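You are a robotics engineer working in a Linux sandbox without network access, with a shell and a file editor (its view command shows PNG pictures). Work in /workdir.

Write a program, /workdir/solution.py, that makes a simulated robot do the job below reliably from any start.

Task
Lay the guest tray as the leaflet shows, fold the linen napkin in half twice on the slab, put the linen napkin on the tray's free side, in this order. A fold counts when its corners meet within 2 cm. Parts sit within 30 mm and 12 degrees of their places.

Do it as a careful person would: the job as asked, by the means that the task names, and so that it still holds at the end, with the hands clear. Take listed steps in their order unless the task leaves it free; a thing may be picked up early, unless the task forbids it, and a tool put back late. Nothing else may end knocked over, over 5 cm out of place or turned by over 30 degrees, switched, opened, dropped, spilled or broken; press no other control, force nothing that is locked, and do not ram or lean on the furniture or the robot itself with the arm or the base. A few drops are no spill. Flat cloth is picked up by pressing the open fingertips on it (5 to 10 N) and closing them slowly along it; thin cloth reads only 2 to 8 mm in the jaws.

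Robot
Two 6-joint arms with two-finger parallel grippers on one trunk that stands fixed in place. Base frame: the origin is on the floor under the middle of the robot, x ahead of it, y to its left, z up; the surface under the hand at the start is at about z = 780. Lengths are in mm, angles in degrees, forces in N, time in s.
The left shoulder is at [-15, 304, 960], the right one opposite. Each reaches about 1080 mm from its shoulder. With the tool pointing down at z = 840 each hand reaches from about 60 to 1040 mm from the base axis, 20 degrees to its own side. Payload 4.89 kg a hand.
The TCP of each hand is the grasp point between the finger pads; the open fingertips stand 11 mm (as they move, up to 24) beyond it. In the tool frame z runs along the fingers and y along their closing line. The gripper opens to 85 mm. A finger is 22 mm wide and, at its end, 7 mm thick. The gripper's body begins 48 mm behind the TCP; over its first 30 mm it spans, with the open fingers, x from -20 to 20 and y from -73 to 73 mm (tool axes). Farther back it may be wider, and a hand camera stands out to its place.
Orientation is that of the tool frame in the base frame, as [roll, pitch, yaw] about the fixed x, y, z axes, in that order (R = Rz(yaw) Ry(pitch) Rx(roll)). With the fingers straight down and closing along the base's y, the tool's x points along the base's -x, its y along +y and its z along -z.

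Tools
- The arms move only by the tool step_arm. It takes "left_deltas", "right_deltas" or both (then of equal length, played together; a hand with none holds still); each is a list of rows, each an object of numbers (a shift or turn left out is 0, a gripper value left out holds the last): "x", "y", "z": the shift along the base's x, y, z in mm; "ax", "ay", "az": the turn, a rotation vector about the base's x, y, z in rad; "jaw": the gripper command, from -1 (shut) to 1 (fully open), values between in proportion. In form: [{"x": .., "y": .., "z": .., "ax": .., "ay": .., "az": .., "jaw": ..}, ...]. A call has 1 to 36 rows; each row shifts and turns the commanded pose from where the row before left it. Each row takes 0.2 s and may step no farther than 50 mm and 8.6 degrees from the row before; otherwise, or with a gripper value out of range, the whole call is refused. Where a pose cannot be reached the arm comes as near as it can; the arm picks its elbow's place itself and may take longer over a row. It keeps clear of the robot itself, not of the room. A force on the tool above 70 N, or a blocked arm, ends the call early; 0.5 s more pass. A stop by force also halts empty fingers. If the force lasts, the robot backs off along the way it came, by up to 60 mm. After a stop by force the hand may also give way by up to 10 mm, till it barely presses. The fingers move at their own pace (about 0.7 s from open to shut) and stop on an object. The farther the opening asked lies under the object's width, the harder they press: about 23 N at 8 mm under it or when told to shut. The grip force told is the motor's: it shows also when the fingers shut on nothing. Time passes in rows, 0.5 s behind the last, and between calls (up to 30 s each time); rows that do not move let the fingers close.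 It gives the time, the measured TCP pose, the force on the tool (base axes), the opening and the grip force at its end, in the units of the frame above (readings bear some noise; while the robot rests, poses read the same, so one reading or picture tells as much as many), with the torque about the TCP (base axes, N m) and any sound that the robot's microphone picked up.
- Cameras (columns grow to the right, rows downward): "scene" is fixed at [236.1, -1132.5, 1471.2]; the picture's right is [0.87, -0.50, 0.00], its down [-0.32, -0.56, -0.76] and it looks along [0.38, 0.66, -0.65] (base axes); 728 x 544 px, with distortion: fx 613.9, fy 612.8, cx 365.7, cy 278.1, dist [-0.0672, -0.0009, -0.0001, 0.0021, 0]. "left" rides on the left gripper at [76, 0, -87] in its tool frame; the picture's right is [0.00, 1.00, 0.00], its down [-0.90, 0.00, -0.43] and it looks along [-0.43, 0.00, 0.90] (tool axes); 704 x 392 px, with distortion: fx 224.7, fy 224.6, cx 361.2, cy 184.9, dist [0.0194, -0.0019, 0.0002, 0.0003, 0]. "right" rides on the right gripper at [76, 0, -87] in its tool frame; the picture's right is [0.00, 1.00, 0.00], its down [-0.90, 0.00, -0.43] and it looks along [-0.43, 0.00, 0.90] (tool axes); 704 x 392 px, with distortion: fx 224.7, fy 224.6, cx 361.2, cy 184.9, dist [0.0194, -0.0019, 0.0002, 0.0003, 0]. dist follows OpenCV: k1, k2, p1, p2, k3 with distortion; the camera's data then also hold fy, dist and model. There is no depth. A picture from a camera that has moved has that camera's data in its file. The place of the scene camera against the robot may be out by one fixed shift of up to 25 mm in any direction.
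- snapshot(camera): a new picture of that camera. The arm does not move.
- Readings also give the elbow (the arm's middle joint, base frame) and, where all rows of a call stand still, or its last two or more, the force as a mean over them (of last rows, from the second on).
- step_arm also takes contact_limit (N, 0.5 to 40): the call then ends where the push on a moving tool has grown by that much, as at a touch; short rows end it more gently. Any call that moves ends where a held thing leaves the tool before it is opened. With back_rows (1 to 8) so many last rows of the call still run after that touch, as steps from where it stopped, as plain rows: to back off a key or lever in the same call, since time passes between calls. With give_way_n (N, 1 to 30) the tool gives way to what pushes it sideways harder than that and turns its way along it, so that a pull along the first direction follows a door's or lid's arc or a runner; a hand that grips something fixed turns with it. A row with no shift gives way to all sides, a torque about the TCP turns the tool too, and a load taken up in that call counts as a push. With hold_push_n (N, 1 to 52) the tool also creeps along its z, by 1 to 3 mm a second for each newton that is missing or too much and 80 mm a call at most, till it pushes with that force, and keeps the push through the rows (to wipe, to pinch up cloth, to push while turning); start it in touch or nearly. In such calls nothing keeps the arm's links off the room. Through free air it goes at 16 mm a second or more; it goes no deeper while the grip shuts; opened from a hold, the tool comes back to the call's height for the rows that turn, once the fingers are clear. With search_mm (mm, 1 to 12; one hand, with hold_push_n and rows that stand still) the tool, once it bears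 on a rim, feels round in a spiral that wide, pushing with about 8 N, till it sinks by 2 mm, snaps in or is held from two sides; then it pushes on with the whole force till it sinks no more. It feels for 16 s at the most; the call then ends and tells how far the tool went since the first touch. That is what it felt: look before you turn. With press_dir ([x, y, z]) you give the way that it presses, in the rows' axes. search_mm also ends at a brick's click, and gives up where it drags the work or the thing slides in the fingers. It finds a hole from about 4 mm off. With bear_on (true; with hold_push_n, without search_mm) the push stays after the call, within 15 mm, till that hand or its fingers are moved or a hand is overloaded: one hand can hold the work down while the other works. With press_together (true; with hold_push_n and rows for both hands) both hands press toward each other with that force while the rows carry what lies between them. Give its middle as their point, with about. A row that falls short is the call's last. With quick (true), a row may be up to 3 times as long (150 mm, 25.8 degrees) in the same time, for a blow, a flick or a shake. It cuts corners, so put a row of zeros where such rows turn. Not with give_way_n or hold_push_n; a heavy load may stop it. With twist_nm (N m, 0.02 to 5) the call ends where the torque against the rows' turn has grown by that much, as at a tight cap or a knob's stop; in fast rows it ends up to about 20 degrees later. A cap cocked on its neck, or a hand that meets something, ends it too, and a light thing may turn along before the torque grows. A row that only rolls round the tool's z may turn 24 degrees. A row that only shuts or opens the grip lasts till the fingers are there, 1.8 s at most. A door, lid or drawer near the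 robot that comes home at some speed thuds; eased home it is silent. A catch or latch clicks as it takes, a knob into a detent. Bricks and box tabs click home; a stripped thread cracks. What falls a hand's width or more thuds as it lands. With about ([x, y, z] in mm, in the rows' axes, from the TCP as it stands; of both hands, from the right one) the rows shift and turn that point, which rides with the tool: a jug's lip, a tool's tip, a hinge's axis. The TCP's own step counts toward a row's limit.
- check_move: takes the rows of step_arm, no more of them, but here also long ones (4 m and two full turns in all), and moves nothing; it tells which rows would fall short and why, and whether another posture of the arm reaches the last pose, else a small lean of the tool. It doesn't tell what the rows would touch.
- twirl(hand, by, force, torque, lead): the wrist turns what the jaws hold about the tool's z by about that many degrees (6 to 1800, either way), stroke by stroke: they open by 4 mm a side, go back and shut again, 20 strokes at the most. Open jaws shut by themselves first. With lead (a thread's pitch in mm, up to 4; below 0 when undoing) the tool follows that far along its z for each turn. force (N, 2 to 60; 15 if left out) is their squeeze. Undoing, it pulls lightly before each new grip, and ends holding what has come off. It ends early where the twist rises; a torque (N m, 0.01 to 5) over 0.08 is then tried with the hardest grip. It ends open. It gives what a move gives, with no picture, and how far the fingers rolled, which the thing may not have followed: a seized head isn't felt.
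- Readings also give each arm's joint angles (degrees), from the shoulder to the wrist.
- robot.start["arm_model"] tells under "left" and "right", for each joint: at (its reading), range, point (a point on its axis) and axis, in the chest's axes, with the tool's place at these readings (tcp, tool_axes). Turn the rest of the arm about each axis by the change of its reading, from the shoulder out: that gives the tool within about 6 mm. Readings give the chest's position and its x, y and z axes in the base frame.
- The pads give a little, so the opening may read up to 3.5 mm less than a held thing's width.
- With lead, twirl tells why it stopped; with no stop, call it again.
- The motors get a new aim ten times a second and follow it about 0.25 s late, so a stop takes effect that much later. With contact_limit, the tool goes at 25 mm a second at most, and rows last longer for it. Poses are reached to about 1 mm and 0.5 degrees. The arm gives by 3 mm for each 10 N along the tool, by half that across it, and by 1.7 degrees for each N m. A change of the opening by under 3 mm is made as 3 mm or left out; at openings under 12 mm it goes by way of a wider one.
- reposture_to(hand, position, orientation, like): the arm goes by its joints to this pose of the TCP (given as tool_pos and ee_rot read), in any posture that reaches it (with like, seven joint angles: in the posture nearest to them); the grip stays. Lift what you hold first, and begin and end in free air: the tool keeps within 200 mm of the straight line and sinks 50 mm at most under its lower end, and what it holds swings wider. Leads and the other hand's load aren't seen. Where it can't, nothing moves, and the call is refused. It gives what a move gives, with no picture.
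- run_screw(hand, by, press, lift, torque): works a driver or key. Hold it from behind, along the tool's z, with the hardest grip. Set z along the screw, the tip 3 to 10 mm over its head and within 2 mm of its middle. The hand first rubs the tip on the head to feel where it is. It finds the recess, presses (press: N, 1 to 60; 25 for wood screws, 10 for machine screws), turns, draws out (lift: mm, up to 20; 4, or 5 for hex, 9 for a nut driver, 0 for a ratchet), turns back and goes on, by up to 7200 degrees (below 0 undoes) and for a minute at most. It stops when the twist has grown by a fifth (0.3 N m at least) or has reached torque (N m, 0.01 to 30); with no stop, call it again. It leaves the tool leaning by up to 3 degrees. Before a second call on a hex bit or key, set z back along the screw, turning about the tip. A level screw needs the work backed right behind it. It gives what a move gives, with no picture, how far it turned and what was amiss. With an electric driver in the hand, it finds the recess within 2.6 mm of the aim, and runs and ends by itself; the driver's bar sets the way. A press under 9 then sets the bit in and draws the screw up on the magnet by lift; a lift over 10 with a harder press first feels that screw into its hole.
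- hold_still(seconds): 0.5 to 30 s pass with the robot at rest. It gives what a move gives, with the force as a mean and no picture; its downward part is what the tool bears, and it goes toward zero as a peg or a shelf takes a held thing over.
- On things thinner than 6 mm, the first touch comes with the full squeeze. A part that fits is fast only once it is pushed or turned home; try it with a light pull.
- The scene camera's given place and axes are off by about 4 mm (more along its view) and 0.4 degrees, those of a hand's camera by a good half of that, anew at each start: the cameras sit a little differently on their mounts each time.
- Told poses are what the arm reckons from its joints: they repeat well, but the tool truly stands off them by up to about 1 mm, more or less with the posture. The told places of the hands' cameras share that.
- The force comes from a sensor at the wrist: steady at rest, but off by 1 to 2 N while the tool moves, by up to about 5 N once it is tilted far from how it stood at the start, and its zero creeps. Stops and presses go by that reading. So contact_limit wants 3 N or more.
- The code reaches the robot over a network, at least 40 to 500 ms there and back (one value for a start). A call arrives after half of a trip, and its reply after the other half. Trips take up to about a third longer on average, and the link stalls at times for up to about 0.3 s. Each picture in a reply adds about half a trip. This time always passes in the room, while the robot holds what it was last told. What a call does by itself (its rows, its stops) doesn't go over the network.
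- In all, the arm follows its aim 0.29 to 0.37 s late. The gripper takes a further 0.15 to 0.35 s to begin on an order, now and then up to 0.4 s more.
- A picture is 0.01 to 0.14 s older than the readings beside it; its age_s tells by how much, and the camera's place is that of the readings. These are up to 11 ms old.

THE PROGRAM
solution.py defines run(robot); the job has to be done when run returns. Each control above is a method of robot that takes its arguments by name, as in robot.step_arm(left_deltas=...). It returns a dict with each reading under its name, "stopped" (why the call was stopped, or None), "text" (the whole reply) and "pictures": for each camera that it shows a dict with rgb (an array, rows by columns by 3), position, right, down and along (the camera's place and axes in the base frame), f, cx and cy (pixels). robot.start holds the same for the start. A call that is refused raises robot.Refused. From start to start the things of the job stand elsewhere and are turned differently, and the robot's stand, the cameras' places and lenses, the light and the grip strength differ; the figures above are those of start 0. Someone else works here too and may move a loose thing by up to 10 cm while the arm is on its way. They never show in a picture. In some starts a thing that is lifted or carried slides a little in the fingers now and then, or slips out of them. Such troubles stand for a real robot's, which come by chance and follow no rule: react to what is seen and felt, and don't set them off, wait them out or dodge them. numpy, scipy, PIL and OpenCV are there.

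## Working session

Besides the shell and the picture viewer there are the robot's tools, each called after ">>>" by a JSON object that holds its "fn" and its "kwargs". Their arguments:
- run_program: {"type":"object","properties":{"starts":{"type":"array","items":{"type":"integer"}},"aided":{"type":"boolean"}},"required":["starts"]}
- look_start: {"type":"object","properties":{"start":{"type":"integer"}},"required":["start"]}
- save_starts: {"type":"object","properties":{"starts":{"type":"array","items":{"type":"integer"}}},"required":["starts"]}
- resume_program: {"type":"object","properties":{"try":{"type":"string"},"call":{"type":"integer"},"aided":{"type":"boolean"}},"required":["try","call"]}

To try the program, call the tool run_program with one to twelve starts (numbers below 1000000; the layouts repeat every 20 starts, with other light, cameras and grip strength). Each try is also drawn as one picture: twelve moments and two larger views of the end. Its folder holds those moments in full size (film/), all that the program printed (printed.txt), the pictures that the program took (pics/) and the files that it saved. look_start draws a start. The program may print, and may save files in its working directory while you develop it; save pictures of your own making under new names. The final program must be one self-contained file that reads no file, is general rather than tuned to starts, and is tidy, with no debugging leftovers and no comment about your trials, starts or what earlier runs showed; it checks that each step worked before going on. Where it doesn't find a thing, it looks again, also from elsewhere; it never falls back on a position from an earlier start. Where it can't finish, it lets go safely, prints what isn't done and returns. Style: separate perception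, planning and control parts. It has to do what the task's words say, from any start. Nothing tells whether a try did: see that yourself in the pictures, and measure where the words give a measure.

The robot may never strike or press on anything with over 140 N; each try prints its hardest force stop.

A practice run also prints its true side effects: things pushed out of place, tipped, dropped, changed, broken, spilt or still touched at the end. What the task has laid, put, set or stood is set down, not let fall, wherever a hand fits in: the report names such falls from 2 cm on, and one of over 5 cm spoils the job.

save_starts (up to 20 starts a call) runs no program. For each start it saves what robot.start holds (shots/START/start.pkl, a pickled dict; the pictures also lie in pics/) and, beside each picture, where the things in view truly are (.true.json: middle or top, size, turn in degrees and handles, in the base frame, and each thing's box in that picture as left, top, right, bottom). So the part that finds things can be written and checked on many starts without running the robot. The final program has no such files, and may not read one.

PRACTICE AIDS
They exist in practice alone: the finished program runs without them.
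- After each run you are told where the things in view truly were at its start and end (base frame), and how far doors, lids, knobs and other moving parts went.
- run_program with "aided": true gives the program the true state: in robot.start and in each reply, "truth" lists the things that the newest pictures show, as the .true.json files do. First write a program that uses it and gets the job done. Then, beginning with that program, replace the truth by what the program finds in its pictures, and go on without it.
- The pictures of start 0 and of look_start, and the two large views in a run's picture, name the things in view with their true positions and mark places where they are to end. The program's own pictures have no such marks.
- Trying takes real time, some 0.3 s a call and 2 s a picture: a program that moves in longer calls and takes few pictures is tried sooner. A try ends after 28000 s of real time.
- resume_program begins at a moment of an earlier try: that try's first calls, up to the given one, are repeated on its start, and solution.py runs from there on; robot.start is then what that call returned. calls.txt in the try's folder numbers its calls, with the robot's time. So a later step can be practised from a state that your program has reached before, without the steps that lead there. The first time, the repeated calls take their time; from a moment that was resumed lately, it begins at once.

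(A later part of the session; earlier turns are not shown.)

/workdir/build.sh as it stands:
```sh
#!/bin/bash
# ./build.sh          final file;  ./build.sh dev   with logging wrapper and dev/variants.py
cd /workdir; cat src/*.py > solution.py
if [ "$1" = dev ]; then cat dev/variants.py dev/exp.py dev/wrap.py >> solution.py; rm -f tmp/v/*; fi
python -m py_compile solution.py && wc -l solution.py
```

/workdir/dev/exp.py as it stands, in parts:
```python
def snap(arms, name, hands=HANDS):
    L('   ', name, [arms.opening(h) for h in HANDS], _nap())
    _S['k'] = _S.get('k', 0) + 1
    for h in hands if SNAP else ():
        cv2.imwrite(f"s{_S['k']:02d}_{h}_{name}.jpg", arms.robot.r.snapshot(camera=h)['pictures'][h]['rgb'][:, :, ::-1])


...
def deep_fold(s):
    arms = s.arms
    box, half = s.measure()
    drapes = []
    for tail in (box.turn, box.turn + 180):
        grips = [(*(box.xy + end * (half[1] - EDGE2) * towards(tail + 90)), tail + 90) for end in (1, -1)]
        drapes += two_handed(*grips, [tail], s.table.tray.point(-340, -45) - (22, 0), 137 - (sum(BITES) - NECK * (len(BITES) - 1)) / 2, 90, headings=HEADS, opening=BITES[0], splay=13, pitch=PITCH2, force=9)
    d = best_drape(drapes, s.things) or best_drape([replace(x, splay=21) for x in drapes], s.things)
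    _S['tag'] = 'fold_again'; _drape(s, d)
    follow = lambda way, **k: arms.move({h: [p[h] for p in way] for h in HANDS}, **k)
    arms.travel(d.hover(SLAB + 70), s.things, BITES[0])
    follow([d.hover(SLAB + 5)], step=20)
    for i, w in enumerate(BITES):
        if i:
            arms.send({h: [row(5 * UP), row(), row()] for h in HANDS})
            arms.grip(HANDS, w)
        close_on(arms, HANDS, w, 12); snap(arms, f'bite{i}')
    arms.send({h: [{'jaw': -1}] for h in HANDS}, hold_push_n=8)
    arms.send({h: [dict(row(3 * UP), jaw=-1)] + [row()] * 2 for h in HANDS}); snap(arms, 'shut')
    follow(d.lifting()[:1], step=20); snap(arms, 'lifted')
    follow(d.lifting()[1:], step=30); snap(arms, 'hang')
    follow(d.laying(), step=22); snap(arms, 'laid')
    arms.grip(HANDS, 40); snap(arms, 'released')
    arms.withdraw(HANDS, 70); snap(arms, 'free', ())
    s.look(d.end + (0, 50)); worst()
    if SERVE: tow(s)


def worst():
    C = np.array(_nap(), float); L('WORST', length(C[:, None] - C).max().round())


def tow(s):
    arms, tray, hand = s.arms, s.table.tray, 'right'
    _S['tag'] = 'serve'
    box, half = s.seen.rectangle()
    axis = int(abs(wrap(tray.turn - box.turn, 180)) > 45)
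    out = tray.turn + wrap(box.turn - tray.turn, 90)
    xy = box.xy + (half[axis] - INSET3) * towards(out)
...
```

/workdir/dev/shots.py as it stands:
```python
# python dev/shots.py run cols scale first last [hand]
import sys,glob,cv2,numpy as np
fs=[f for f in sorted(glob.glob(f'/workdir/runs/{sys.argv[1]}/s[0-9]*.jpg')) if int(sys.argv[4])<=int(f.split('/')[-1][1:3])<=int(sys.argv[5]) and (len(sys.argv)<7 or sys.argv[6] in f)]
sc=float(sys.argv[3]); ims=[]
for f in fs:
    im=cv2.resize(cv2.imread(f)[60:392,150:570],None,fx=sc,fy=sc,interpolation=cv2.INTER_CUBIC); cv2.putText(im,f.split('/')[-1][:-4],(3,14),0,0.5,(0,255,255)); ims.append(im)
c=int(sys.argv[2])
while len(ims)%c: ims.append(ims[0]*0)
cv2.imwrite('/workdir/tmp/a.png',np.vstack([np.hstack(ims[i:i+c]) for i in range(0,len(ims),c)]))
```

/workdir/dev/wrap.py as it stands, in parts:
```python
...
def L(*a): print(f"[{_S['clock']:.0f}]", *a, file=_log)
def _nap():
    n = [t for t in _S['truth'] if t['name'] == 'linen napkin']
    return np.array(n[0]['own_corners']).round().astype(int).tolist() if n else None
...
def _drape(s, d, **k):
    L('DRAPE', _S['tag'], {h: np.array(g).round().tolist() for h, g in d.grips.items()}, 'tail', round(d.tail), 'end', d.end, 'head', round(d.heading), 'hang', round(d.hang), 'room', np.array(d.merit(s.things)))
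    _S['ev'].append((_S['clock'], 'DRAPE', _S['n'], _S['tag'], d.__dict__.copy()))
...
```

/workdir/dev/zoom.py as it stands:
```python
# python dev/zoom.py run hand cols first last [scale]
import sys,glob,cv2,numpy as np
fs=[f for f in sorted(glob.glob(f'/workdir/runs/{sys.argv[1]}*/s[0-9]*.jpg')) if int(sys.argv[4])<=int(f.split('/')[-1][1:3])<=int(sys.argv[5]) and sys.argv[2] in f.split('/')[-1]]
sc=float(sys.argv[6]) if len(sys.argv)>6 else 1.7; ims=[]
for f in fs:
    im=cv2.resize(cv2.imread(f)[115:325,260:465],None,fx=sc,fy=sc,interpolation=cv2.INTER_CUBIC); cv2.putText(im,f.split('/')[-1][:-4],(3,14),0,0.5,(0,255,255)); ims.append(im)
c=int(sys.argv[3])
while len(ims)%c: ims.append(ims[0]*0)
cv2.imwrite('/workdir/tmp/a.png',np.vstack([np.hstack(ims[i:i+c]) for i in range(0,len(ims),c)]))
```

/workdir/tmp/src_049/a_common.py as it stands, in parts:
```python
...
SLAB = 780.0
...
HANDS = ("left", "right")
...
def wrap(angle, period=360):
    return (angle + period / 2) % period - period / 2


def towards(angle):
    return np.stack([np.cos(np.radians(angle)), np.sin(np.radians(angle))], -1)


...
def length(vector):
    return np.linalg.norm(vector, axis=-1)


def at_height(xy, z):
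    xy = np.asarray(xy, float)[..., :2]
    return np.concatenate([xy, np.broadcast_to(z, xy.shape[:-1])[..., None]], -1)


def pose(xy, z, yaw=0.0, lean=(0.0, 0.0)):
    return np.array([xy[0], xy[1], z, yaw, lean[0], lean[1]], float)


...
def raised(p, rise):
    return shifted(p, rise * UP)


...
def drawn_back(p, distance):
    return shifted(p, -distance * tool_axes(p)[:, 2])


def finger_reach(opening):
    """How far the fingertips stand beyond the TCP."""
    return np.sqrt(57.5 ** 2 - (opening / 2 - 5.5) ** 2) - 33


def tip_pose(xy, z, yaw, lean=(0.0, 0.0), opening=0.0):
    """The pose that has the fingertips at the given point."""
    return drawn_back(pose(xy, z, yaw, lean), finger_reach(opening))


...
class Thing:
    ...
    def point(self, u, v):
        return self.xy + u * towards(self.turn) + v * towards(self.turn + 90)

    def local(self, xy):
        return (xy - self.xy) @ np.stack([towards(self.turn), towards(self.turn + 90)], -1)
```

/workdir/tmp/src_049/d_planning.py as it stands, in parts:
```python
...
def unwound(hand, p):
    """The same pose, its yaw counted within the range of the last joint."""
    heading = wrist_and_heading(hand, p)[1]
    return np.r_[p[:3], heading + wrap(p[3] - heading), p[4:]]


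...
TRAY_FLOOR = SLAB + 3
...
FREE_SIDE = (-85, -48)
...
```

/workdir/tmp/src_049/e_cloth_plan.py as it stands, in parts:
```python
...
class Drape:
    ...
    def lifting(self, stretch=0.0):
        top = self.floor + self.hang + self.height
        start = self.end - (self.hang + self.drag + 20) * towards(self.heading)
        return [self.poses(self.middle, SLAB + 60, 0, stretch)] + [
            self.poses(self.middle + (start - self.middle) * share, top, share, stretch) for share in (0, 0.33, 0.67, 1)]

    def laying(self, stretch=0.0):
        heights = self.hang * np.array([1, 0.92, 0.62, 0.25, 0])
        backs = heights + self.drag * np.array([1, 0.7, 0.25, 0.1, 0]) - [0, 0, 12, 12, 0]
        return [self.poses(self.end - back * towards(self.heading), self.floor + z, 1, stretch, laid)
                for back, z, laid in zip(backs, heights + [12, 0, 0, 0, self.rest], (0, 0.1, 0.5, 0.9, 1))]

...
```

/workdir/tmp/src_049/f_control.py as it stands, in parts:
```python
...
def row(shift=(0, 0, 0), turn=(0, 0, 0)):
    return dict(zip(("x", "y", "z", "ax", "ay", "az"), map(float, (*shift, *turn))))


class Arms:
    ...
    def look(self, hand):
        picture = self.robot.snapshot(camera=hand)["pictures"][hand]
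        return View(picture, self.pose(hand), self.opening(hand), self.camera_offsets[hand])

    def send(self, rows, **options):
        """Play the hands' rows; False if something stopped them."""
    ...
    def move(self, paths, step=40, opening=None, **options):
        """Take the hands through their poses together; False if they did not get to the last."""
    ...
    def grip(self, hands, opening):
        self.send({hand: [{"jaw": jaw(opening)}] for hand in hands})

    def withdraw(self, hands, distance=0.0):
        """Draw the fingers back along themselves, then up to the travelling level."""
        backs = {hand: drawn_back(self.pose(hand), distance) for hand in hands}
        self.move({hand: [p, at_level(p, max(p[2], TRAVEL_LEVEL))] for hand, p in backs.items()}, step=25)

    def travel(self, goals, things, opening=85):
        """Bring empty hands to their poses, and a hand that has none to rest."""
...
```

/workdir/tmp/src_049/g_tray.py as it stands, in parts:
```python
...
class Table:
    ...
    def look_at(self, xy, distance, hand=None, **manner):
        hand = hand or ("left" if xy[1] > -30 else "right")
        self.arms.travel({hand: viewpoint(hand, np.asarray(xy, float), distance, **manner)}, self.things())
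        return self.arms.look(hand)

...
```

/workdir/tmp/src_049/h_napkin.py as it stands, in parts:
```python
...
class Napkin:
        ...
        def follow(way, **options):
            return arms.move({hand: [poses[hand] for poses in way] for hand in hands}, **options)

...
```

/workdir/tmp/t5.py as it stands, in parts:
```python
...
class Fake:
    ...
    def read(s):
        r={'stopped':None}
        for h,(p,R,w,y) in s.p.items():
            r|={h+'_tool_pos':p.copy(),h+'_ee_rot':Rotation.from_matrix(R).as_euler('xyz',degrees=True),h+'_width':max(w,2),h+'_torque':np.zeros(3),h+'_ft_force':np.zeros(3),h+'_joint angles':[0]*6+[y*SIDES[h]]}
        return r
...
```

View /workdir/tmp/a.png

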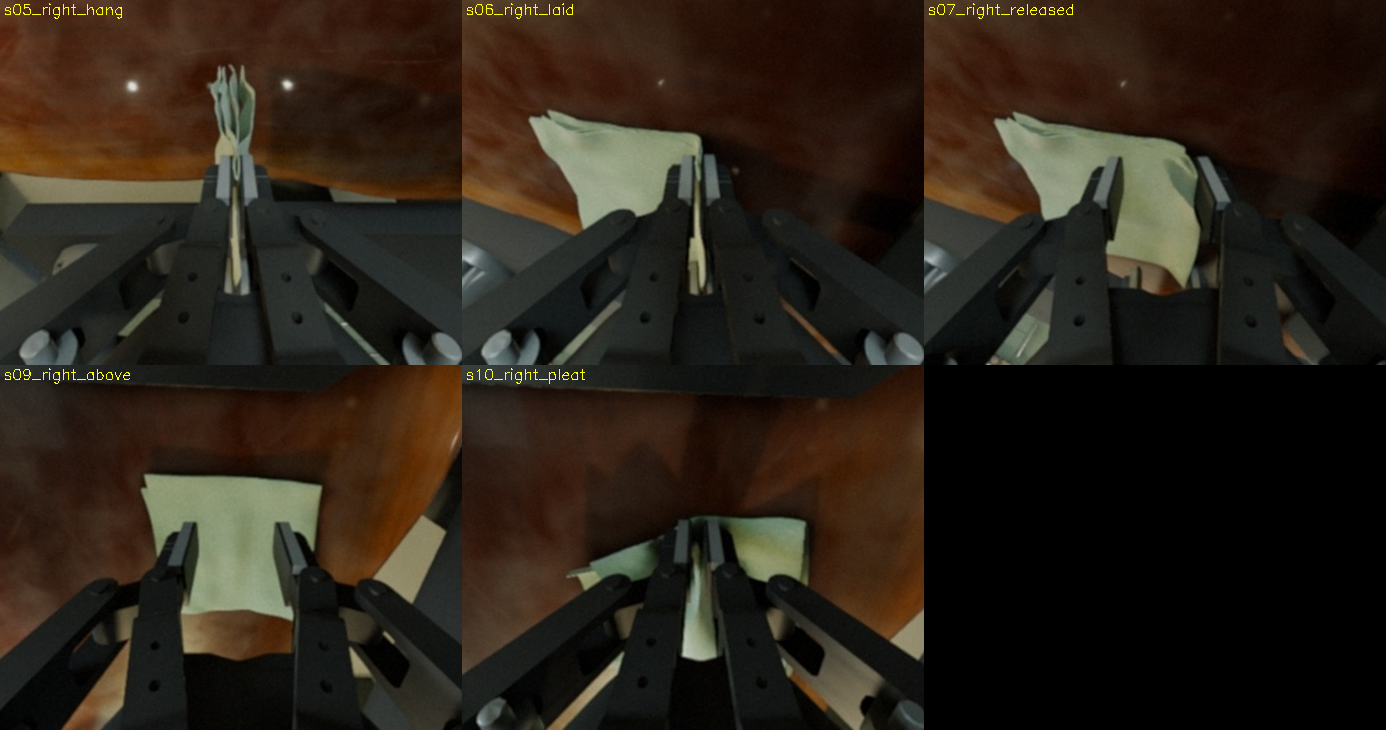

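```bash
cd /workdir
python - <<'E'
import re
s=open('/workdir/dev/exp.py').read()
a=s.index("    follow(d.laying(), step=22); snap(arms, 'laid')"); b=s.index("def worst")
s=s[:a]+'''    follow(d.laying(), step=22); snap(arms, 'laid')
    arms.grip(HANDS, REOPEN); arms.send({h: [row()] * 5 for h in HANDS}); snap(arms, 'released'); worst()
    if SERVE == 2:
        arms.grip(HANDS, 0); snap(arms, 'again')
        tray = s.table.tray
        grips = {h: (*drawn_back(arms.pose(h), -finger_reach(0))[:2], arms.pose(h)[3]) for h in HANDS}
        d = replace(d, grips=grips, tail=d.heading + 180, heading=tray.turn, end=tray.point(FREE_SIDE[0] + d.hang - 68, FREE_SIDE[1] - 4), drag=DRAG3, floor=TRAY_FLOOR, pitch=PITCH3, height=50)
        _S['tag'] = 'serve'; _drape(s, d)
        follow(d.lifting(), step=30); snap(arms, 'hang')
        follow(d.laying(), step=22); snap(arms, 'laid')
        arms.grip(HANDS, 40); snap(arms, 'released')
    arms.withdraw(HANDS, 70); snap(arms, 'free', ())
    s.table.look_at(d.end + (0, 50), 230, ahead=0.2); worst()
    if SERVE == 1: s.look(d.end + (0, 50)); tow(s)


'''+s[b:]
open('/workdir/dev/exp.py','w').write(s)
v=open('/workdir/dev/variants.py').read().split('\n')
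v[0]="VARIANTS = [dict(BITES=(54, 50), NECK=18, EDGE2=13, PITCH2=0, HEADS=(-90,), SERVE=2, REOPEN=30, DRAG3=15, PITCH3=-15)]"
open('/workdir/dev/variants.py','w').write('\n'.join(v))
E
./build.sh dev; grep -n "FREE_SIDE\|TRAY_FLOOR" src/b_perception.py src/d_planning.py | head; cat src/d_planning.py
```

```text
1624 solution.py
src/d_planning.py:158:TRAY_FLOOR = SLAB + 3
src/d_planning.py:163:FREE_SIDE = (-85, -48)
# ---------------------------------------------------------------- planning: arms and room

SIDES = {"left": 1, "right": -1}
CAMERA = np.array([76.0, 0.0, -87.0])
TRAVEL_LEVEL = SLAB + 120
GRIPPER_BALLS = np.array([
    (0, 0, 8, 17), (0, 22, -22, 22), (0, -22, -22, 22), (0, 45, -50, 22), (0, -45, -50, 22),
    (0, 48, -80, 24), (0, -48, -80, 24), (0, 0, -75, 30), (0, 0, -115, 40), (50, 0, -100, 22),
    (80, 0, -97, 28), (-38, 0, -100, 24), (0, 0, -160, 44), (0, 0, -200, 44), (0, 0, -245, 50)], float)
# Upright cylinders round a thing: offset along its turn, radius, height.
POSTS = {"cup": [(0, 46, 63), (60, 13, 56)], "creamer": [(0, 28, 66), (20, 12, 66)], "saucer": [(0, 76, 20)],
         "tea cake": [(-4, 24, 22), (4, 24, 22)], "rice cake": [(-4, 24, 22), (4, 24, 22)], "napkin": [(0, 120, 50)]}


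def other(hand):
    return HANDS[hand == "left"]


def shoulder(hand):
    return np.array([60.0, 420.0 * SIDES[hand], 960.0])


def wrist_and_heading(hand, p):
    wrist = drawn_back(p, 242)[:3]
    out = (wrist - shoulder(hand))[:2]
    return wrist, bearing(out) + SIDES[hand] * np.degrees(np.arcsin(134 / max(length(out), 134)))


def unwound(hand, p):
    """The same pose, its yaw counted within the range of the last joint."""
    heading = wrist_and_heading(hand, p)[1]
    return np.r_[p[:3], heading + wrap(p[3] - heading), p[4:]]


def arm_shape(hand, p):
    """Balls (x, y, z, radius) that cover the arm, and the slack to the limits of its reach."""
    axes, base = tool_axes(p), shoulder(hand)
    wrist, heading = wrist_and_heading(hand, p)
    ahead, across = at_height(towards([heading, heading + 90]), 0.0)
    offset = np.cross(axes[:, 2], across)
    knee = wrist - 100 * offset / length(offset)
    far, high = (knee - base) @ ahead, knee[2] - base[2]
    span = np.hypot(far, high)
    rise = np.arctan2(high, far) + np.arccos(np.clip((425 ** 2 + span ** 2 - 392 ** 2) / (850 * span), -1, 1))
    elbow, out = base + 425 * (np.cos(rise) * ahead + np.sin(rise) * UP), SIDES[hand] * across
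    links = [(base - 138 * out, elbow - 138 * out, 58, 10), (elbow - 7 * out, knee + 127 * out, 48, 10),
             (knee + 127 * out, knee, 46, 4), (knee, wrist, 46, 4)]
    balls = [np.linspace(np.r_[start, radius], np.r_[end, radius], count) for start, end, radius, count in links]
    balls.append(np.c_[p[:3] + GRIPPER_BALLS[:, :3] @ axes.T, GRIPPER_BALLS[:, 3]])
    return np.vstack(balls), min(805 - span, span - 172, 3 * (167 - abs(heading - p[3])))


def slack(hand, p):
    return arm_shape(hand, p)[1]


def gripper_points(p, opening):
    tip, half = finger_reach(opening), opening / 2
    quarter = [(11, half, tip), (11, half + 7, tip), (11, half + 13, tip - 20), (15, half + 22, tip - 32),
               (19, half + 30, tip - 42), (19, 71, -70), (19, 71, -92), (19, 0, -48)]
    points = [(sx * x, sy * y, z) for x, y, z in quarter for sx in (-1, 1) for sy in (-1, 1)]
    return p[:3] + np.array(points + list(product((-55, 60, 100), (-21, 21), (-80, -118)))) @ tool_axes(p).T


def clearance(points, things):
    """How far each point keeps from the things."""
    room = np.full(points.shape[:-1], 300.0)
    for thing in things:
        u, v = np.moveaxis(thing.local(points[..., :2]), -1, 0)
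        z = points[..., 2] - thing.foot
        if thing.kind == "leaflet":
            solids = [(abs(u) - 212, z - 267, 0.47 * z - 0.88 * v, v - 300)]
        elif thing.kind == "tray":
            solids = [(abs(u) - 216, abs(v) - 152, z - 23, np.minimum(170 - abs(u), 132 - abs(v)))]
        elif thing.kind == "surroundings":
            solids = [(565 - u, z - 320), (u + 745, z - 110), (560 - v, z - 110)]
        else:
            solids = [(np.hypot(u - offset, v) - radius, z - top) for offset, radius, top in POSTS[thing.kind]]
        room = np.min([room] + [np.max(solid, 0) for solid in solids], 0)
    return room


def room_at(poses, things, opening, interlaced=False):
    """The least of the hands' clearance, the arms' slack and the gap between the arms.

    The gap between interlaced grippers is left to the caller.
    """
    rooms, shapes = [], []
    for hand, p in poses.items():
        balls, spare = arm_shape(hand, p)
        links = np.vstack([balls[:-len(GRIPPER_BALLS)], balls[-3:]])
        rooms += [spare, clearance(gripper_points(p, opening), things).min(),
                  (np.minimum(clearance(links[:, :3], things), links[:, 2] - SLAB) - links[:, 3]).min()]
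        shapes.append(links if interlaced else balls)
    if len(shapes) == 2:
        a, b = shapes
        rooms.append((length(a[:, None, :3] - b[:, :3]) - a[:, 3:] - b[:, 3]).min())
    return min(rooms)


def in_steps(paths, step, turn):
    """Paths of equally many poses, cut into rows that are short enough for all hands."""
    paths = np.array(paths)
    legs = np.diff(paths, axis=1)
    counts = np.maximum(length(legs[..., :3]) / step, length(legs[..., 3:]) / turn).max(0)
    rows = [np.linspace(paths[:, i], paths[:, i + 1], max(2, 1 + int(np.ceil(count))))[1:]
            for i, count in enumerate(counts) if count > 1e-6 or i == len(counts) - 1]
    return np.concatenate([paths[None, :, 0]] + rows).swapaxes(0, 1)


def room_along(paths, things, opening):
    """The least room on the way, after its first pose."""
    rows = in_steps(list(paths.values()), 60, 25).swapaxes(0, 1)[1:]
    return min(room_at(dict(zip(paths, row)), things, opening) for row in rows)


def transit(starts, goals, things, opening):
    """Ways for both empty hands: up, across and down, with a bend where the straight way is barred."""
    best, best_room = None, -np.inf
    for back, up, aside in ((0, 0, 0), (80, 0, 0), (-80, 60, 0), (0, 60, 120), (160, 60, 0), (80, 160, 0)):
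        paths = {}
        for hand in HANDS:
            if hand not in goals:
                paths[hand] = [starts[hand]] * 5
                continue
            first, last = (at_level(p, max(p[2], TRAVEL_LEVEL)) for p in (starts[hand], goals[hand]))
            middle = shifted((first + last) / 2, (-back, aside * SIDES[hand], up))
            paths[hand] = [starts[hand], first, middle, last, goals[hand]]
        room = room_along({hand: path[1:4] for hand, path in paths.items()}, things, opening)
        if room > best_room:
            best, best_room = {hand: paths[hand][1:] for hand in goals}, room
        if room > 4:
            break
    return best, best_room


def within_reach(hand, pose_for, xy):
    """The first of ever more leaning poses that the arm reaches."""
    out = towards(bearing(xy - shoulder(hand)[:2]))
    poses = [pose_for(lean * out) for lean in (0, 8, -8, 16, -16, 24, 32, 40, 48)]
    return max(poses, key=lambda p: min(slack(hand, p), 12))


def viewpoint(hand, xy, distance, ahead=0.13, yaw=0.0):
    """A pose from which the hand's camera shows a point on the slab clear of the fingers."""
    def pose_for(lean):
        p = pose(xy, SLAB, yaw, lean)
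        return shifted(p, -tool_axes(p) @ (CAMERA + distance * np.array([-ahead, 0, 1])))
    return within_reach(hand, pose_for, xy)


def resting_pose(hand):
    return pose((420, 540 * SIDES[hand]), SLAB + 330)


# ---------------------------------------------------------------- planning: the parts

TRAY_FLOOR = SLAB + 3
# The leaflet's steps: the part, its place on the tray (to the right, to the back) and its turn.
LEAFLET = {"cup 1": ((-97, 85), 180), "cup 2": ((31, 85), 180), "creamer": ((126, 89), -90),
           "saucer": ((88, -53), 0), "tea cake": ((88, -53), 0), "rice cake": ((88, -53), 0)}
STANDS_ON = {"tea cake": "saucer", "rice cake": "tea cake"}
FREE_SIDE = (-85, -48)
# How far a part that stands on another has its foot above that one's.
BEARS = {"saucer": 6, "tea cake": 22}


@dataclass
class Grip:
    """How a part is held: poses in its own frame with their costs, and the jaws' openings."""
    holds: list
    wide: float
    loose: float
    thickness: tuple
    radius: float
    slide: float = 0.0


def saucer_hold(side, flip):
    rim = pose(75 * towards(side), 19, side + flip, -50 * towards(side))
    return shifted(drawn_back(rim, 11), -5 * at_height(np.cos(np.radians(50)) * towards(side), -np.sin(np.radians(50))))


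CAKE_GRIP = Grip([(pose((0, 0), 28, yaw), 0 if yaw % 180 else 12) for yaw in (90, -90, 0, 180)], 58, 52, (28, 46), 38)
GRIPS = {
    "cup": Grip([(pose(42 * towards(side), 65, side + flip, roll * towards(side + 90) - 7 * towards(side)),
                  abs(roll) / 4 + 5 * (abs(side) < 90))
                 for side in (180, 150, -150, 120, -120, 90, -90, 60, -60) for flip in (90, -90) for roll in (0, 22, -22)],
                28, 20, (3, 13), 72),
    "creamer": Grip([(pose((0, 0), 48, yaw + flip), abs(yaw) / 20) for yaw in range(-50, 51, 10) for flip in (0, 180)],
                    72, 64, (44, 60), 40),
    "saucer": Grip([(saucer_hold(side, flip), 0) for side in range(0, 360, 30) for flip in (90, -90)],
                   22, 22, (2.5, 13), 76, slide=22),
    "tea cake": CAKE_GRIP,
    "rice cake": CAKE_GRIP,
}


def held_pose(hand, thing, hold):
    lean = thing.point(*hold[4:]) - thing.xy
    return unwound(hand, pose(thing.point(*hold[:2]), thing.foot + hold[2], thing.turn + hold[3], lean))


def route(start, goal, level, radius, things):
    """The corners of a short way for a round thing whose foot passes at that level, and its room."""
    tall = [t for t in things if t.kind in POSTS and clearance(at_height(t.xy, level - 6), [t]) < 0]
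    nodes = np.vstack([start, goal] + [t.xy + (POSTS[t.kind][0][1] + radius + margin) * towards(np.arange(0, 360, 45))
                                       for t in tall for margin in (25, 65)])
    marks = np.linspace(*np.broadcast_arrays(nodes[:, None], nodes), 24)
    room = clearance(at_height(marks, level), tall + [t for t in things if t.kind in ("leaflet", "surroundings")]) - radius
    cost = (length(nodes[:, None] - nodes) + 20) * (1 + (np.clip(22 - room, 0, None) / 5) ** 2).mean(0)
    after, way = shortest_path(cost, indices=1, return_predecessors=True)[1], [0]
    while way[-1] != 1:
        way.append(after[way[-1]])
    return nodes[way], room[:, way[:-1], way[1:]].min() - min(room[0, 0, 0], room[0, 1, 1], 0)


def ways_to_hold(thing, goal, things):
    """Hands and holds that have room both at the thing and at its goal, best first."""
    grip, options = GRIPS[thing.kind], []
    turns = thing.turn + np.array([0, 30, -30, 60, -60]) if thing.kind == "saucer" else [goal.turn]
    for hand, (hold, cost) in product(HANDS, grip.holds):
        first = held_pose(hand, thing, hold)
        first_room = min(room_at({hand: first}, things, grip.wide), slack(hand, raised(first, 60)))
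        for turn in turns if first_room > 0 else ():
            last = held_pose(hand, replace(goal, turn=turn), hold)
            rooms = np.minimum([first_room, room_at({hand: last}, things, grip.loose)], 16)
            twist = abs(last[3] - first[3]) + abs(first[3]) + abs(last[3])
            if rooms.min() > 0:
                options.append((rooms.min() + rooms.mean() - cost - twist / 40, hand, hold, first, last))
    return [option[1:] for option in sorted(options, key=lambda option: -option[0])]


def plan_carry(thing, goal, things):
    """The hand, and its poses from the grasp, by a low way round the others, to the release."""
    grip = GRIPS[thing.kind]
    things = [t for t in things if t.kind not in BEARS or min(length(t.xy - thing.xy), length(t.xy - goal.xy)) > 45]
    options = ways_to_hold(thing, goal, things)
    for level in (max(SLAB + 40, goal.foot + 17, thing.foot + 17), SLAB + 85):
        corners, room = route(thing.xy, goal.xy, level, grip.radius, things)
        marks = np.r_[0, np.cumsum(length(np.diff(corners, axis=0)) + 1)]
        for hand, hold, first, last in options[:8] if room >= 0 else ():
            turn = last[3] - first[3]
            shares = np.linspace(0, 1, 2 + int(max(marks[-1] / 28, abs(turn) / 6.5)))
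            xy = np.stack([np.interp(shares * marks[-1], marks, axis) for axis in corners.T], -1)
            way = [held_pose(hand, Thing(thing.kind, p, thing.turn + share * turn, level), hold)
                   for p, share in zip(xy, shares)]
            if room_along({hand: [first] + way}, things, grip.loose) > 0:
                return hand, [first] + way + [last]
    raise Failure(f"no room to take the {thing.kind} to its place")
```

>>> {"fn": "resume_program", "kwargs": {"try": "047_start62", "call": 83, "aided": true}}

```text
start 62: the program ran to its end; ended at 293 s after 50 calls; force stops 0; side effects: none; picture: runs/053_start62/film.png
truly, at the start (base frame, mm): guest tray middle [437.0, -347.0, 792.0], turned -90.0 degrees; teacup middle [696.0, -632.0, 811.0], turned -34.0 degrees; teacup middle [569.0, -28.0, 811.0], turned -29.0 degrees; creamer middle [690.0, -482.0, 813.0], turned -109.0 degrees; tea saucer middle [395.0, 29.0, 791.0], turned -94.0 degrees; wrapped tea cake middle [663.0, -391.0, 791.0], turned -94.0 degrees; wrapped rice cake middle [654.0, -300.0, 791.0], turned -98.0 degrees; linen napkin middle [330.0, -763.0, 796.0], its own corners [[367.0, -757.0, 781.0], [330.0, -845.0, 781.0], [382.0, -753.0, 801.0], [352.0, -623.0, 781.0]], 27% lying open; slab top [770.0, -250.0, 780.0], turned -90.0 degrees; tray's free side top [390.0, -262.0, 782.0], turned -90.0 degrees; tower post middle [530.0, -990.0, 894.0], turned -90.0 degrees
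truly, at the end (base frame, mm): guest tray middle [438.0, -347.0, 792.0], turned -90.0 degrees; teacup middle [696.0, -632.0, 811.0], turned -34.0 degrees; teacup middle [537.0, -249.0, 814.0], turned 84.0 degrees; creamer middle [690.0, -482.0, 813.0], turned -109.0 degrees; tea saucer middle [381.0, -431.0, 794.0], turned -93.0 degrees; wrapped tea cake middle [663.0, -391.0, 791.0], turned -94.0 degrees; wrapped rice cake middle [654.0, -300.0, 791.0], turned -98.0 degrees; linen napkin middle [380.0, -251.0, 790.0], its own corners [[425.0, -173.0, 786.0], [450.0, -214.0, 784.0], [456.0, -196.0, 784.0], [427.0, -169.0, 790.0]], 26% lying open; slab top [770.0, -250.0, 780.0], turned -90.0 degrees; tray's free side top [390.0, -262.0, 782.0], turned -90.0 degrees
```

```bash
cd /workdir && cat runs/053_start62/log.txt | cut -c1-200 | tail -24; python dev/zoom.py 053 right 5 1 12 1.35
```

```text
[230] DRAPE fold_again {'left': [542.0, 114.0, 0.0], 'right': [651.0, 114.0, 180.0]} tail 90 end [392.5 -39. ] head -90 hang 94 room [20. -5.]
[240]       push 5 [(54.8, 7.2), (54.4, 8.4)]
[245]       push 11 [(12.0, 8.9), (12.4, 9.2)]
[245]     bite0 [12.0, 12.4] [[665, -5, 781], [665, 0, 783], [663, 228, 782], [661, 234, 781]]
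[250]       push 5 [(51.2, 9.4), (50.8, 7.8)]
[254]       push 10 [(11.1, 8.8), (12.4, 7.1)]
[254]     bite1 [11.1, 12.4] [[662, 7, 781], [662, 13, 782], [659, 218, 782], [657, 224, 781]]
[257]       push 1 [(3.1, 8.7), (8.4, 9.2)]
[258]     shut [3.1, 8.4] [[659, 8, 781], [660, 15, 782], [657, 215, 782], [654, 222, 781]]
[260]     lifted [3.1, 8.0] [[657, 39, 781], [658, 45, 782], [648, 192, 781], [645, 199, 781]]
[264]     hang [3.1, 8.0] [[428, 161, 786], [453, 163, 816], [444, 176, 807], [422, 175, 789]]
[267]     laid [3.1, 8.0] [[425, 89, 783], [456, 53, 781], [445, 69, 781], [418, 90, 782]]
[272]     released [30.0, 30.0] [[426, 89, 783], [457, 53, 781], [446, 68, 781], [420, 91, 782]]
[272] WORST 53.0
[275]     again [3.1, 2.3] [[426, 87, 783], [457, 53, 781], [452, 59, 781], [422, 88, 783]]
[275] DRAPE serve {'left': [338.0, -38.0, 0.0], 'right': [446.0, -38.0, 180.0]} tail 90 end [ 385. -288.] head -90 hang 94 room [ -9.6 -34.6]
[278]     hang [3.1, 2.1] [[424, -158, 804], [446, -165, 822], [444, -151, 824], [414, -142, 804]]
[282]     off 10.8 False {'left': [0.9, 0.7, 0.7, 0.1, 0.4, 0.1], 'right': [1.1, 3.8, 10.1, 0.5, 3.4, 1.4]}
[282]     laid [3.1, 2.1] [[417, -178, 786], [444, -214, 786], [443, -193, 784], [413, -171, 787]]
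[285]     released [40.3, 39.7] [[425, -173, 787], [449, -214, 784], [454, -192, 784], [425, -168, 792]]
[287]     off 11.8 False {'left': [-2.7, 0.7, -2.2, -0.3, -0.7, -0.3], 'right': [-2.9, -2.0, -11.3, 0.1, -3.7, -1.5]}
[287]     free [40.3, 39.9] [[425, -173, 786], [450, -214, 784], [456, -196, 784], [427, -169, 790]]
[293] WORST 51.0
[293] END cpu 2
```

View /workdir/tmp/a.png

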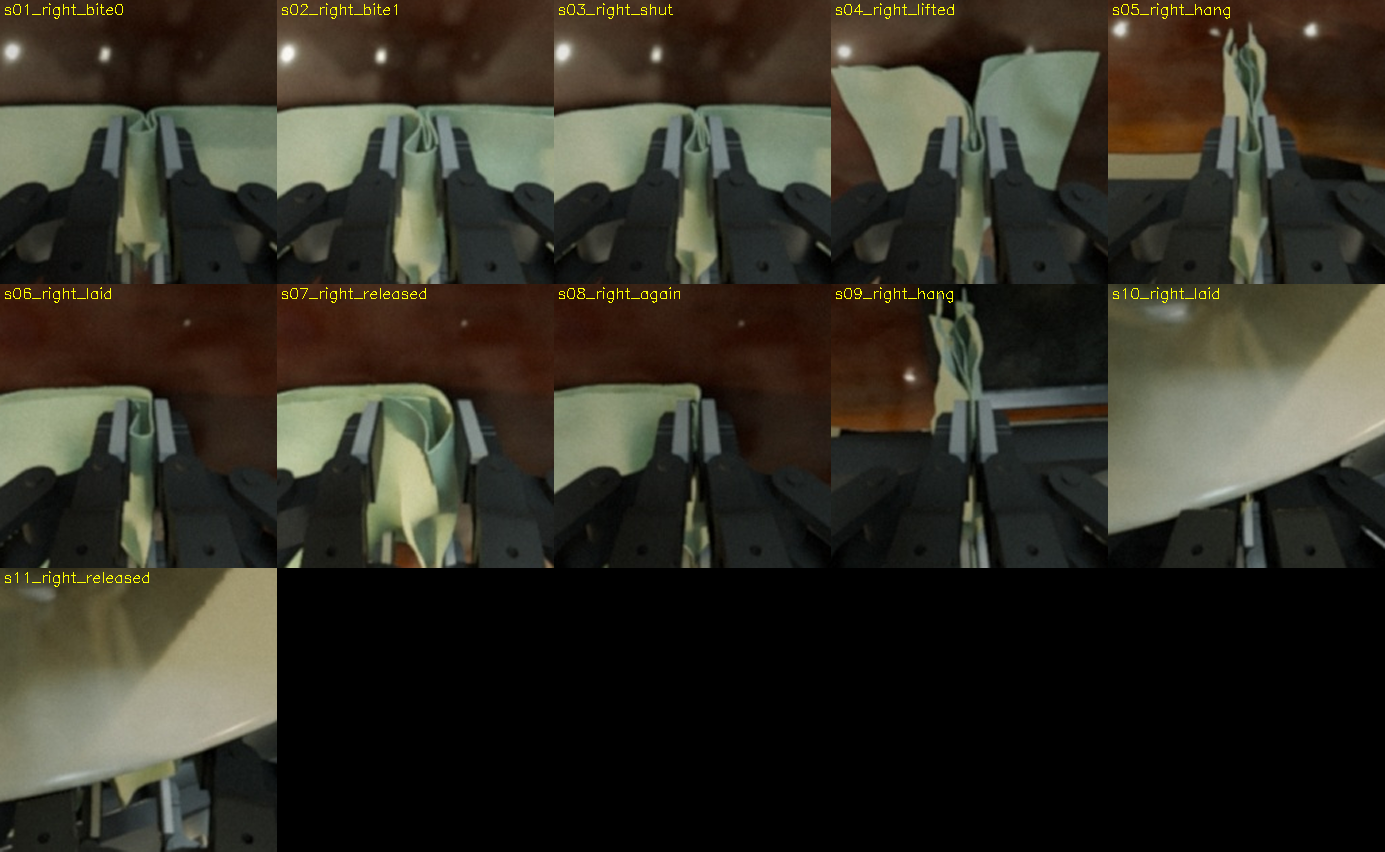

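```bash
cd /workdir && python dev/zoom.py 051 _ 6 1 6 1.12; ls runs/051_start62/*.jpg | wc -l
```

```text
16
```

View /workdir/tmp/a.png

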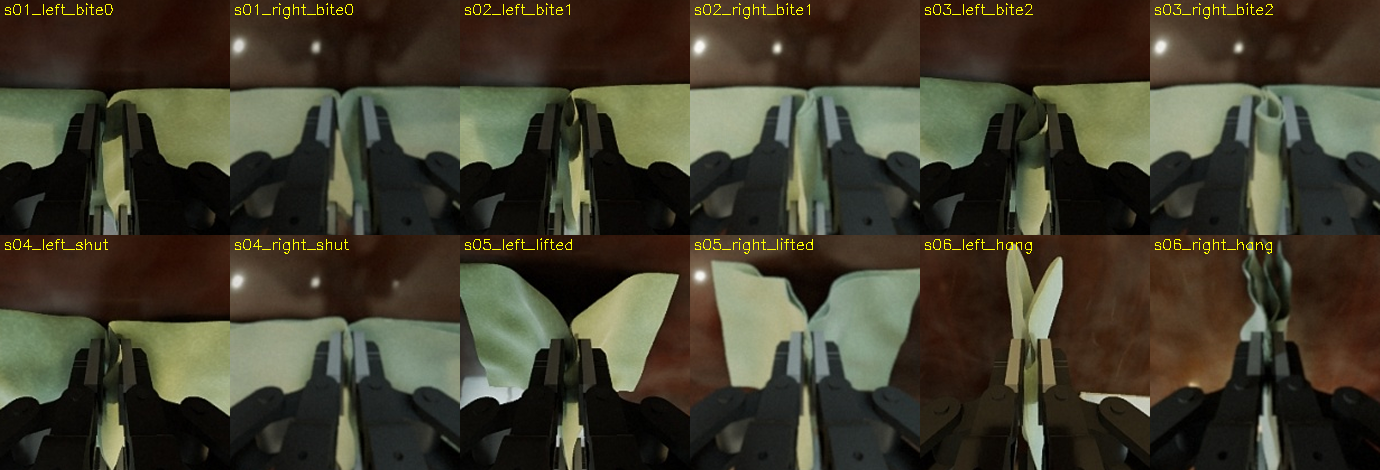

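```bash
cd /workdir
python - <<'E'
s=open('/workdir/dev/exp.py').read()
a=s.index("    arms.grip(HANDS, REOPEN)")
s=s[:a]+'''    arms.grip(HANDS, REOPEN); snap(arms, 'released')
    arms.withdraw(HANDS, 50); snap(arms, 'free', ())
    side_look(s, d.end); worst()
    if NEATEN: neaten(s)
    if SERVE: tow(s, d)


def side_look(s, xy):
    p = tip_pose(xy + (120, 0), SLAB + 70, 180, (0, 0), 85)
    s.arms.travel({'left': unwound('left', p)}, s.things); snap(s.arms, 'side', ['left'])


def worst():
    C = np.array(_nap(), float); L('WORST', length(C[:, None] - C).max().round())


def neaten(s):
    arms, hand = s.arms, 'left'
    C = np.array(_nap(), float)[:, :2]; inner, outer = (C[0] + C[3]) / 2, (C[1] + C[2]) / 2
    push = outer - inner; push *= (length(push) - 5) / length(push)
    xy = inner + (-9, 0)
    arms.travel({hand: tip_pose(xy, SLAB + 50, 0)}, s.things, 0)
    arms.move({hand: [tip_pose(xy, SLAB + 7, 0)]}, step=20)
    arms.send({hand: [row()] * 4}, hold_push_n=4); snap(arms, 'on', [hand])
    arms.send({hand: [row(at_height(push / 5, 0.))] * 5 + [row()]}, hold_push_n=4); snap(arms, 'pushed', [hand])
    arms.move({hand: [raised(arms.pose(hand), 40)]}, step=15); snap(arms, 'neat', [hand]); worst()


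def tow(s, d):
    arms, tray, hand = s.arms, s.table.tray, 'right'
    _S['tag'] = 'serve'
    xy, out = d.end, d.heading
    yaw = unwound(hand, pose(xy, SLAB, out + 90 + FLIP3))[3]
    arms.travel({hand: tip_pose(xy, SLAB + 70, yaw, opening=W3)}, s.things, W3); snap(arms, 'above', [hand])
    arms.move({hand: [tip_pose(xy, SLAB + 12, yaw, opening=W3)]}, step=20)
    arms.move({hand: [tip_pose(xy, SLAB + 7, yaw)]}, step=20); snap(arms, 'round', [hand])
    arms.grip([hand], 0); snap(arms, 'shut', [hand])
    yaw += wrap(tray.turn - out)
    end = FREE_SIDE[0] + 68 - 24
    at = lambda u, z, lean: tip_pose(tray.point(u, FREE_SIDE[1]), SLAB + z, yaw, -lean * towards(tray.turn))
    u0 = tray.local(xy)[0]
    arms.move({hand: [at(u0 + 25, Z3, LEAN3), at(-200, Z3, LEAN3)]}, step=16); snap(arms, 'rim', [hand])
    arms.move({hand: [at(-120, Z3, LEAN3)]}, step=16); snap(arms, 'over', [hand])
    arms.move({hand: [at(end - 25, 24, 30), at(end, 14, 35)]}, step=12); snap(arms, 'down', [hand])
    arms.grip([hand], 24); snap(arms, 'released', [hand])
    arms.withdraw([hand], 40)
    s.table.look_at(tray.point(*FREE_SIDE), 230, ahead=0.2); L('  free', _nap()); worst()
'''
open('/workdir/dev/exp.py','w').write(s)
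v=open('/workdir/dev/variants.py').read().split('\n')
v[0]="VARIANTS = [dict(BITES=(40, 42), NECK=18, EDGE2=12, PITCH2=0, HEADS=(-90,), REOPEN=40, NEATEN=1, SERVE=1, FLIP3=0, W3=50, Z3=36, LEAN3=20)]"
open('/workdir/dev/variants.py','w').write('\n'.join(v))
E
./build.sh dev
```

```text
1630 solution.py
```

>>> {"fn": "resume_program", "kwargs": {"try": "047_start62", "call": 83, "aided": true}}

```text
start 62: the program ran to its end; ended at 315 s after 63 calls; force stops 0; side effects: none; picture: runs/054_start62/film.png
truly, at the start (base frame, mm): guest tray middle [437.0, -347.0, 792.0], turned -90.0 degrees; teacup middle [696.0, -632.0, 811.0], turned -34.0 degrees; teacup middle [569.0, -28.0, 811.0], turned -29.0 degrees; creamer middle [690.0, -482.0, 813.0], turned -109.0 degrees; tea saucer middle [395.0, 29.0, 791.0], turned -94.0 degrees; wrapped tea cake middle [663.0, -391.0, 791.0], turned -94.0 degrees; wrapped rice cake middle [654.0, -300.0, 791.0], turned -98.0 degrees; linen napkin middle [330.0, -763.0, 796.0], its own corners [[367.0, -757.0, 781.0], [330.0, -845.0, 781.0], [382.0, -753.0, 801.0], [352.0, -623.0, 781.0]], 27% lying open; slab top [770.0, -250.0, 780.0], turned -90.0 degrees; tray's free side top [390.0, -262.0, 782.0], turned -90.0 degrees; tower post middle [530.0, -990.0, 894.0], turned -90.0 degrees
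truly, at the end (base frame, mm): guest tray middle [437.0, -347.0, 792.0], turned -90.0 degrees; teacup middle [696.0, -632.0, 811.0], turned -34.0 degrees; teacup middle [519.0, -239.0, 814.0], turned 91.0 degrees; creamer middle [690.0, -482.0, 813.0], turned -109.0 degrees; tea saucer middle [381.0, -431.0, 794.0], turned -93.0 degrees; wrapped tea cake middle [663.0, -391.0, 791.0], turned -94.0 degrees; wrapped rice cake middle [654.0, -300.0, 791.0], turned -98.0 degrees; linen napkin middle [395.0, 13.0, 783.0], its own corners [[464.0, 76.0, 782.0], [465.0, 66.0, 781.0], [461.0, 74.0, 784.0], [462.0, 78.0, 782.0]], 26% lying open; slab top [770.0, -250.0, 780.0], turned -90.0 degrees; tray's free side top [390.0, -262.0, 782.0], turned -90.0 degrees; large cup middle [589.0, 458.0, 814.0], turned 58.0 degrees
```

```bash
cd /workdir && cat runs/054_start62/log.txt | cut -c1-200 | tail -34; python dev/shots.py 054_start62 5 0.66 6 30
```

```text
[230]   seen 3 area 0.49 True rect [596.5 114. ] 90.2 [272.1 134.9] gaps [-0.7 -0.3  2.   2.4] [[663, -24, 781], [664, -22, 783], [664, 248, 782], [663, 252, 781]]
[230] DRAPE fold_again {'left': [541.0, 114.0, 0.0], 'right': [652.0, 114.0, 180.0]} tail 90 end [392.5 -44.5] head -90 hang 105 room [20. -5.]
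[240]       push 5 [(40.3, 7.1), (40.7, 8.3)]
[243]       push 8 [(12.0, 8.9), (12.0, 8.3)]
[243]     bite0 [12.0, 12.0] [[664, -11, 781], [665, -8, 783], [665, 234, 782], [664, 238, 781]]
[248]       push 5 [(42.0, 6.6), (42.4, 7.9)]
[252]       push 9 [(11.5, 8.4), (11.5, 8.2)]
[252]     bite1 [11.5, 11.5] [[666, 0, 781], [666, 2, 782], [663, 225, 782], [663, 228, 781]]
[258]       push 1 [(4.0, 8.3), (3.6, 8.2)]
[259]     shut [4.0, 3.6] [[666, 4, 781], [666, 6, 782], [662, 220, 782], [663, 223, 781]]
[261]     lifted [3.6, 3.1] [[666, 34, 781], [666, 37, 782], [665, 193, 782], [665, 196, 781]]
[265]     hang [3.6, 3.6] [[460, 173, 811], [461, 159, 816], [462, 180, 818], [461, 178, 813]]
[269]     laid [3.6, 4.0] [[463, 64, 782], [465, 55, 781], [461, 63, 785], [461, 67, 783]]
[271]     released [40.7, 40.3] [[464, 61, 782], [466, 51, 781], [462, 59, 785], [463, 63, 782]]
[274]     off 3.8 True {'left': [-2.9, 0.3, -1.9, 0.1, -0.7, -0.2], 'right': [1.8, -1.2, -3.1, -0.1, 0.5, -0.3]}
[274]     free [40.7, 40.3] [[464, 61, 782], [466, 51, 781], [462, 59, 785], [463, 63, 782]]
[280]     side [84.8, 85.3] [[464, 61, 782], [466, 51, 781], [462, 59, 785], [463, 63, 782]]
[280] WORST 12.0
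[289]       push 4 [(0.0, 1.8)]
[289]     on [0.0, 0.0] [[464, 61, 780], [466, 51, 780], [462, 59, 782], [463, 63, 781]]
[291]       push 6 [(0.0, 4.0)]
[291]     pushed [0.0, 0.0] [[464, 59, 780], [466, 49, 780], [462, 57, 781], [463, 61, 781]]
[293]     neat [0.0, 0.0] [[464, 60, 782], [466, 50, 781], [462, 58, 784], [463, 62, 782]]
[293] WORST 12.0
[297]     above [49.6, 50.0] [[464, 60, 782], [466, 50, 781], [462, 58, 784], [463, 62, 782]]
[300]     round [49.6, 50.0] [[464, 60, 782], [466, 50, 781], [462, 58, 784], [463, 62, 782]]
[302]     shut [49.6, 0.0] [[464, 76, 782], [465, 66, 781], [461, 74, 784], [462, 79, 782]]
[304]     rim [49.6, 0.0] [[464, 76, 782], [465, 66, 781], [461, 74, 784], [462, 78, 782]]
[306]     over [49.6, 0.0] [[464, 76, 782], [465, 66, 781], [461, 74, 784], [462, 78, 782]]
[309]     down [49.6, 0.0] [[464, 76, 782], [465, 66, 781], [461, 74, 784], [462, 78, 782]]
[311]     released [49.6, 23.9] [[464, 76, 782], [465, 66, 781], [461, 74, 784], [462, 78, 782]]
[315]   free [[464, 76, 782], [465, 66, 781], [461, 74, 784], [462, 78, 782]]
[315] WORST 12.0
[315] END cpu 2
```

View /workdir/tmp/a.png

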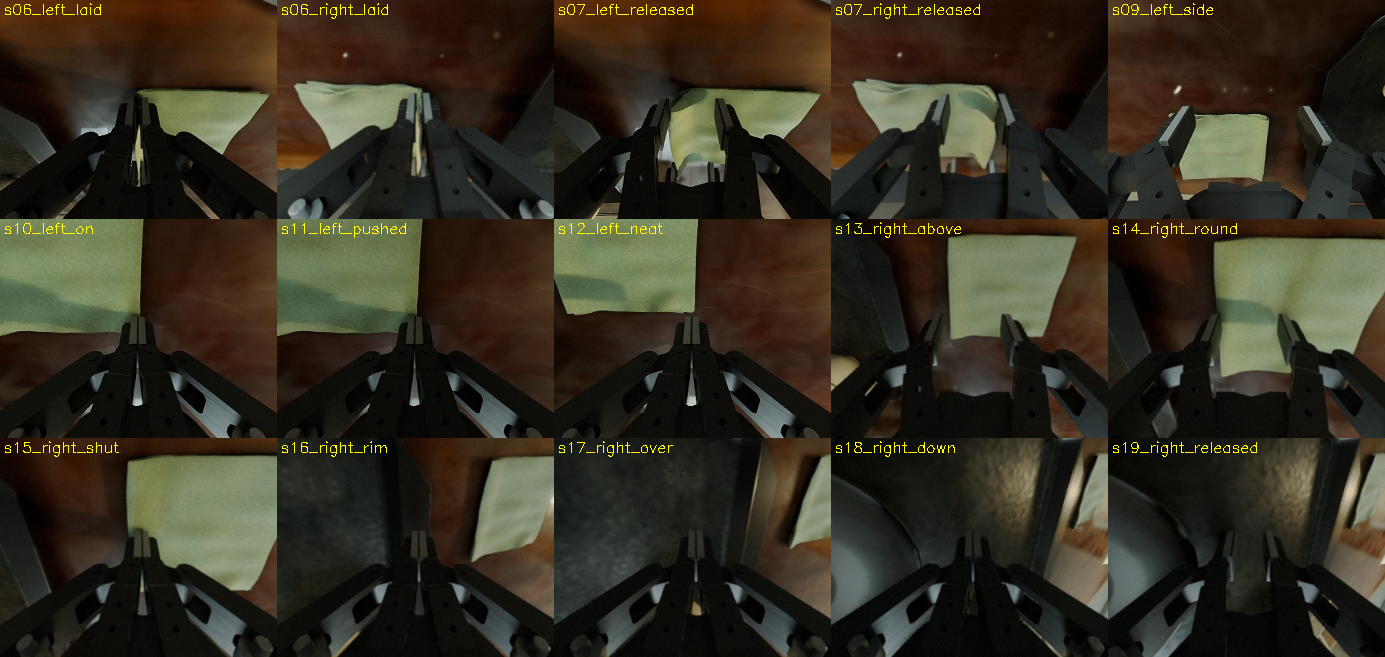

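```bash
cd /workdir
cat tmp/t15.py; cat build.sh; ls shots | head -30 | tr '\n' ' '
```

```text
exec(open('dev/pt.py').read()); exec(''.join(open(f'src/{n}').read() for n in ('d_planning.py','e_cloth_plan.py')))
half=np.array([137,68.])
for txy in ((400,-210),(500,-210),(603,-210),(603,-409),(400,-410),(437,-347)):
    tray=Thing('tray',np.array(txy,float),-90); things=[tray,replace(tray,kind='surroundings'),Thing('leaflet',tray.point(-100,278),-90)]+[Thing(n.rstrip(' 12'),tray.point(*uv),-90+t,783) for n,(uv,t) in LEAFLET.items()]
    B=bench_of(tray); r=[]
    for dx in (-30,0,50):
        box=Thing('n',B+(dx,0),90)
        for splay in (13,20):
            drapes=[]
            for tail in (box.turn, box.turn + 180):
                grips = [(*(box.xy + end * (half[1] - 14) * towards(tail + 90)), tail + 90) for end in (1, -1)]
                drapes += two_handed(*grips, [tail], tray.point(-340,-45)-(22,0), 105, 90, headings=(-90,), opening=40, splay=splay, pitch=20, force=9)
            d=best_drape(drapes,things); r.append((round(d.merit(things)[0]),{h:round(g[2]) for h,g in d.grips.items()}) if d else None)
    print(txy,r)
#!/bin/bash
# ./build.sh          final file;  ./build.sh dev   with logging wrapper and dev/variants.py
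cd /workdir; cat src/*.py > solution.py
if [ "$1" = dev ]; then cat dev/variants.py dev/exp.py dev/wrap.py >> solution.py; rm -f tmp/v/*; fi
python -m py_compile solution.py && wc -l solution.py
0 1 10 11 12 13 14 15 16 17 18 19 2 3 4 5 6 7 8 9 
```

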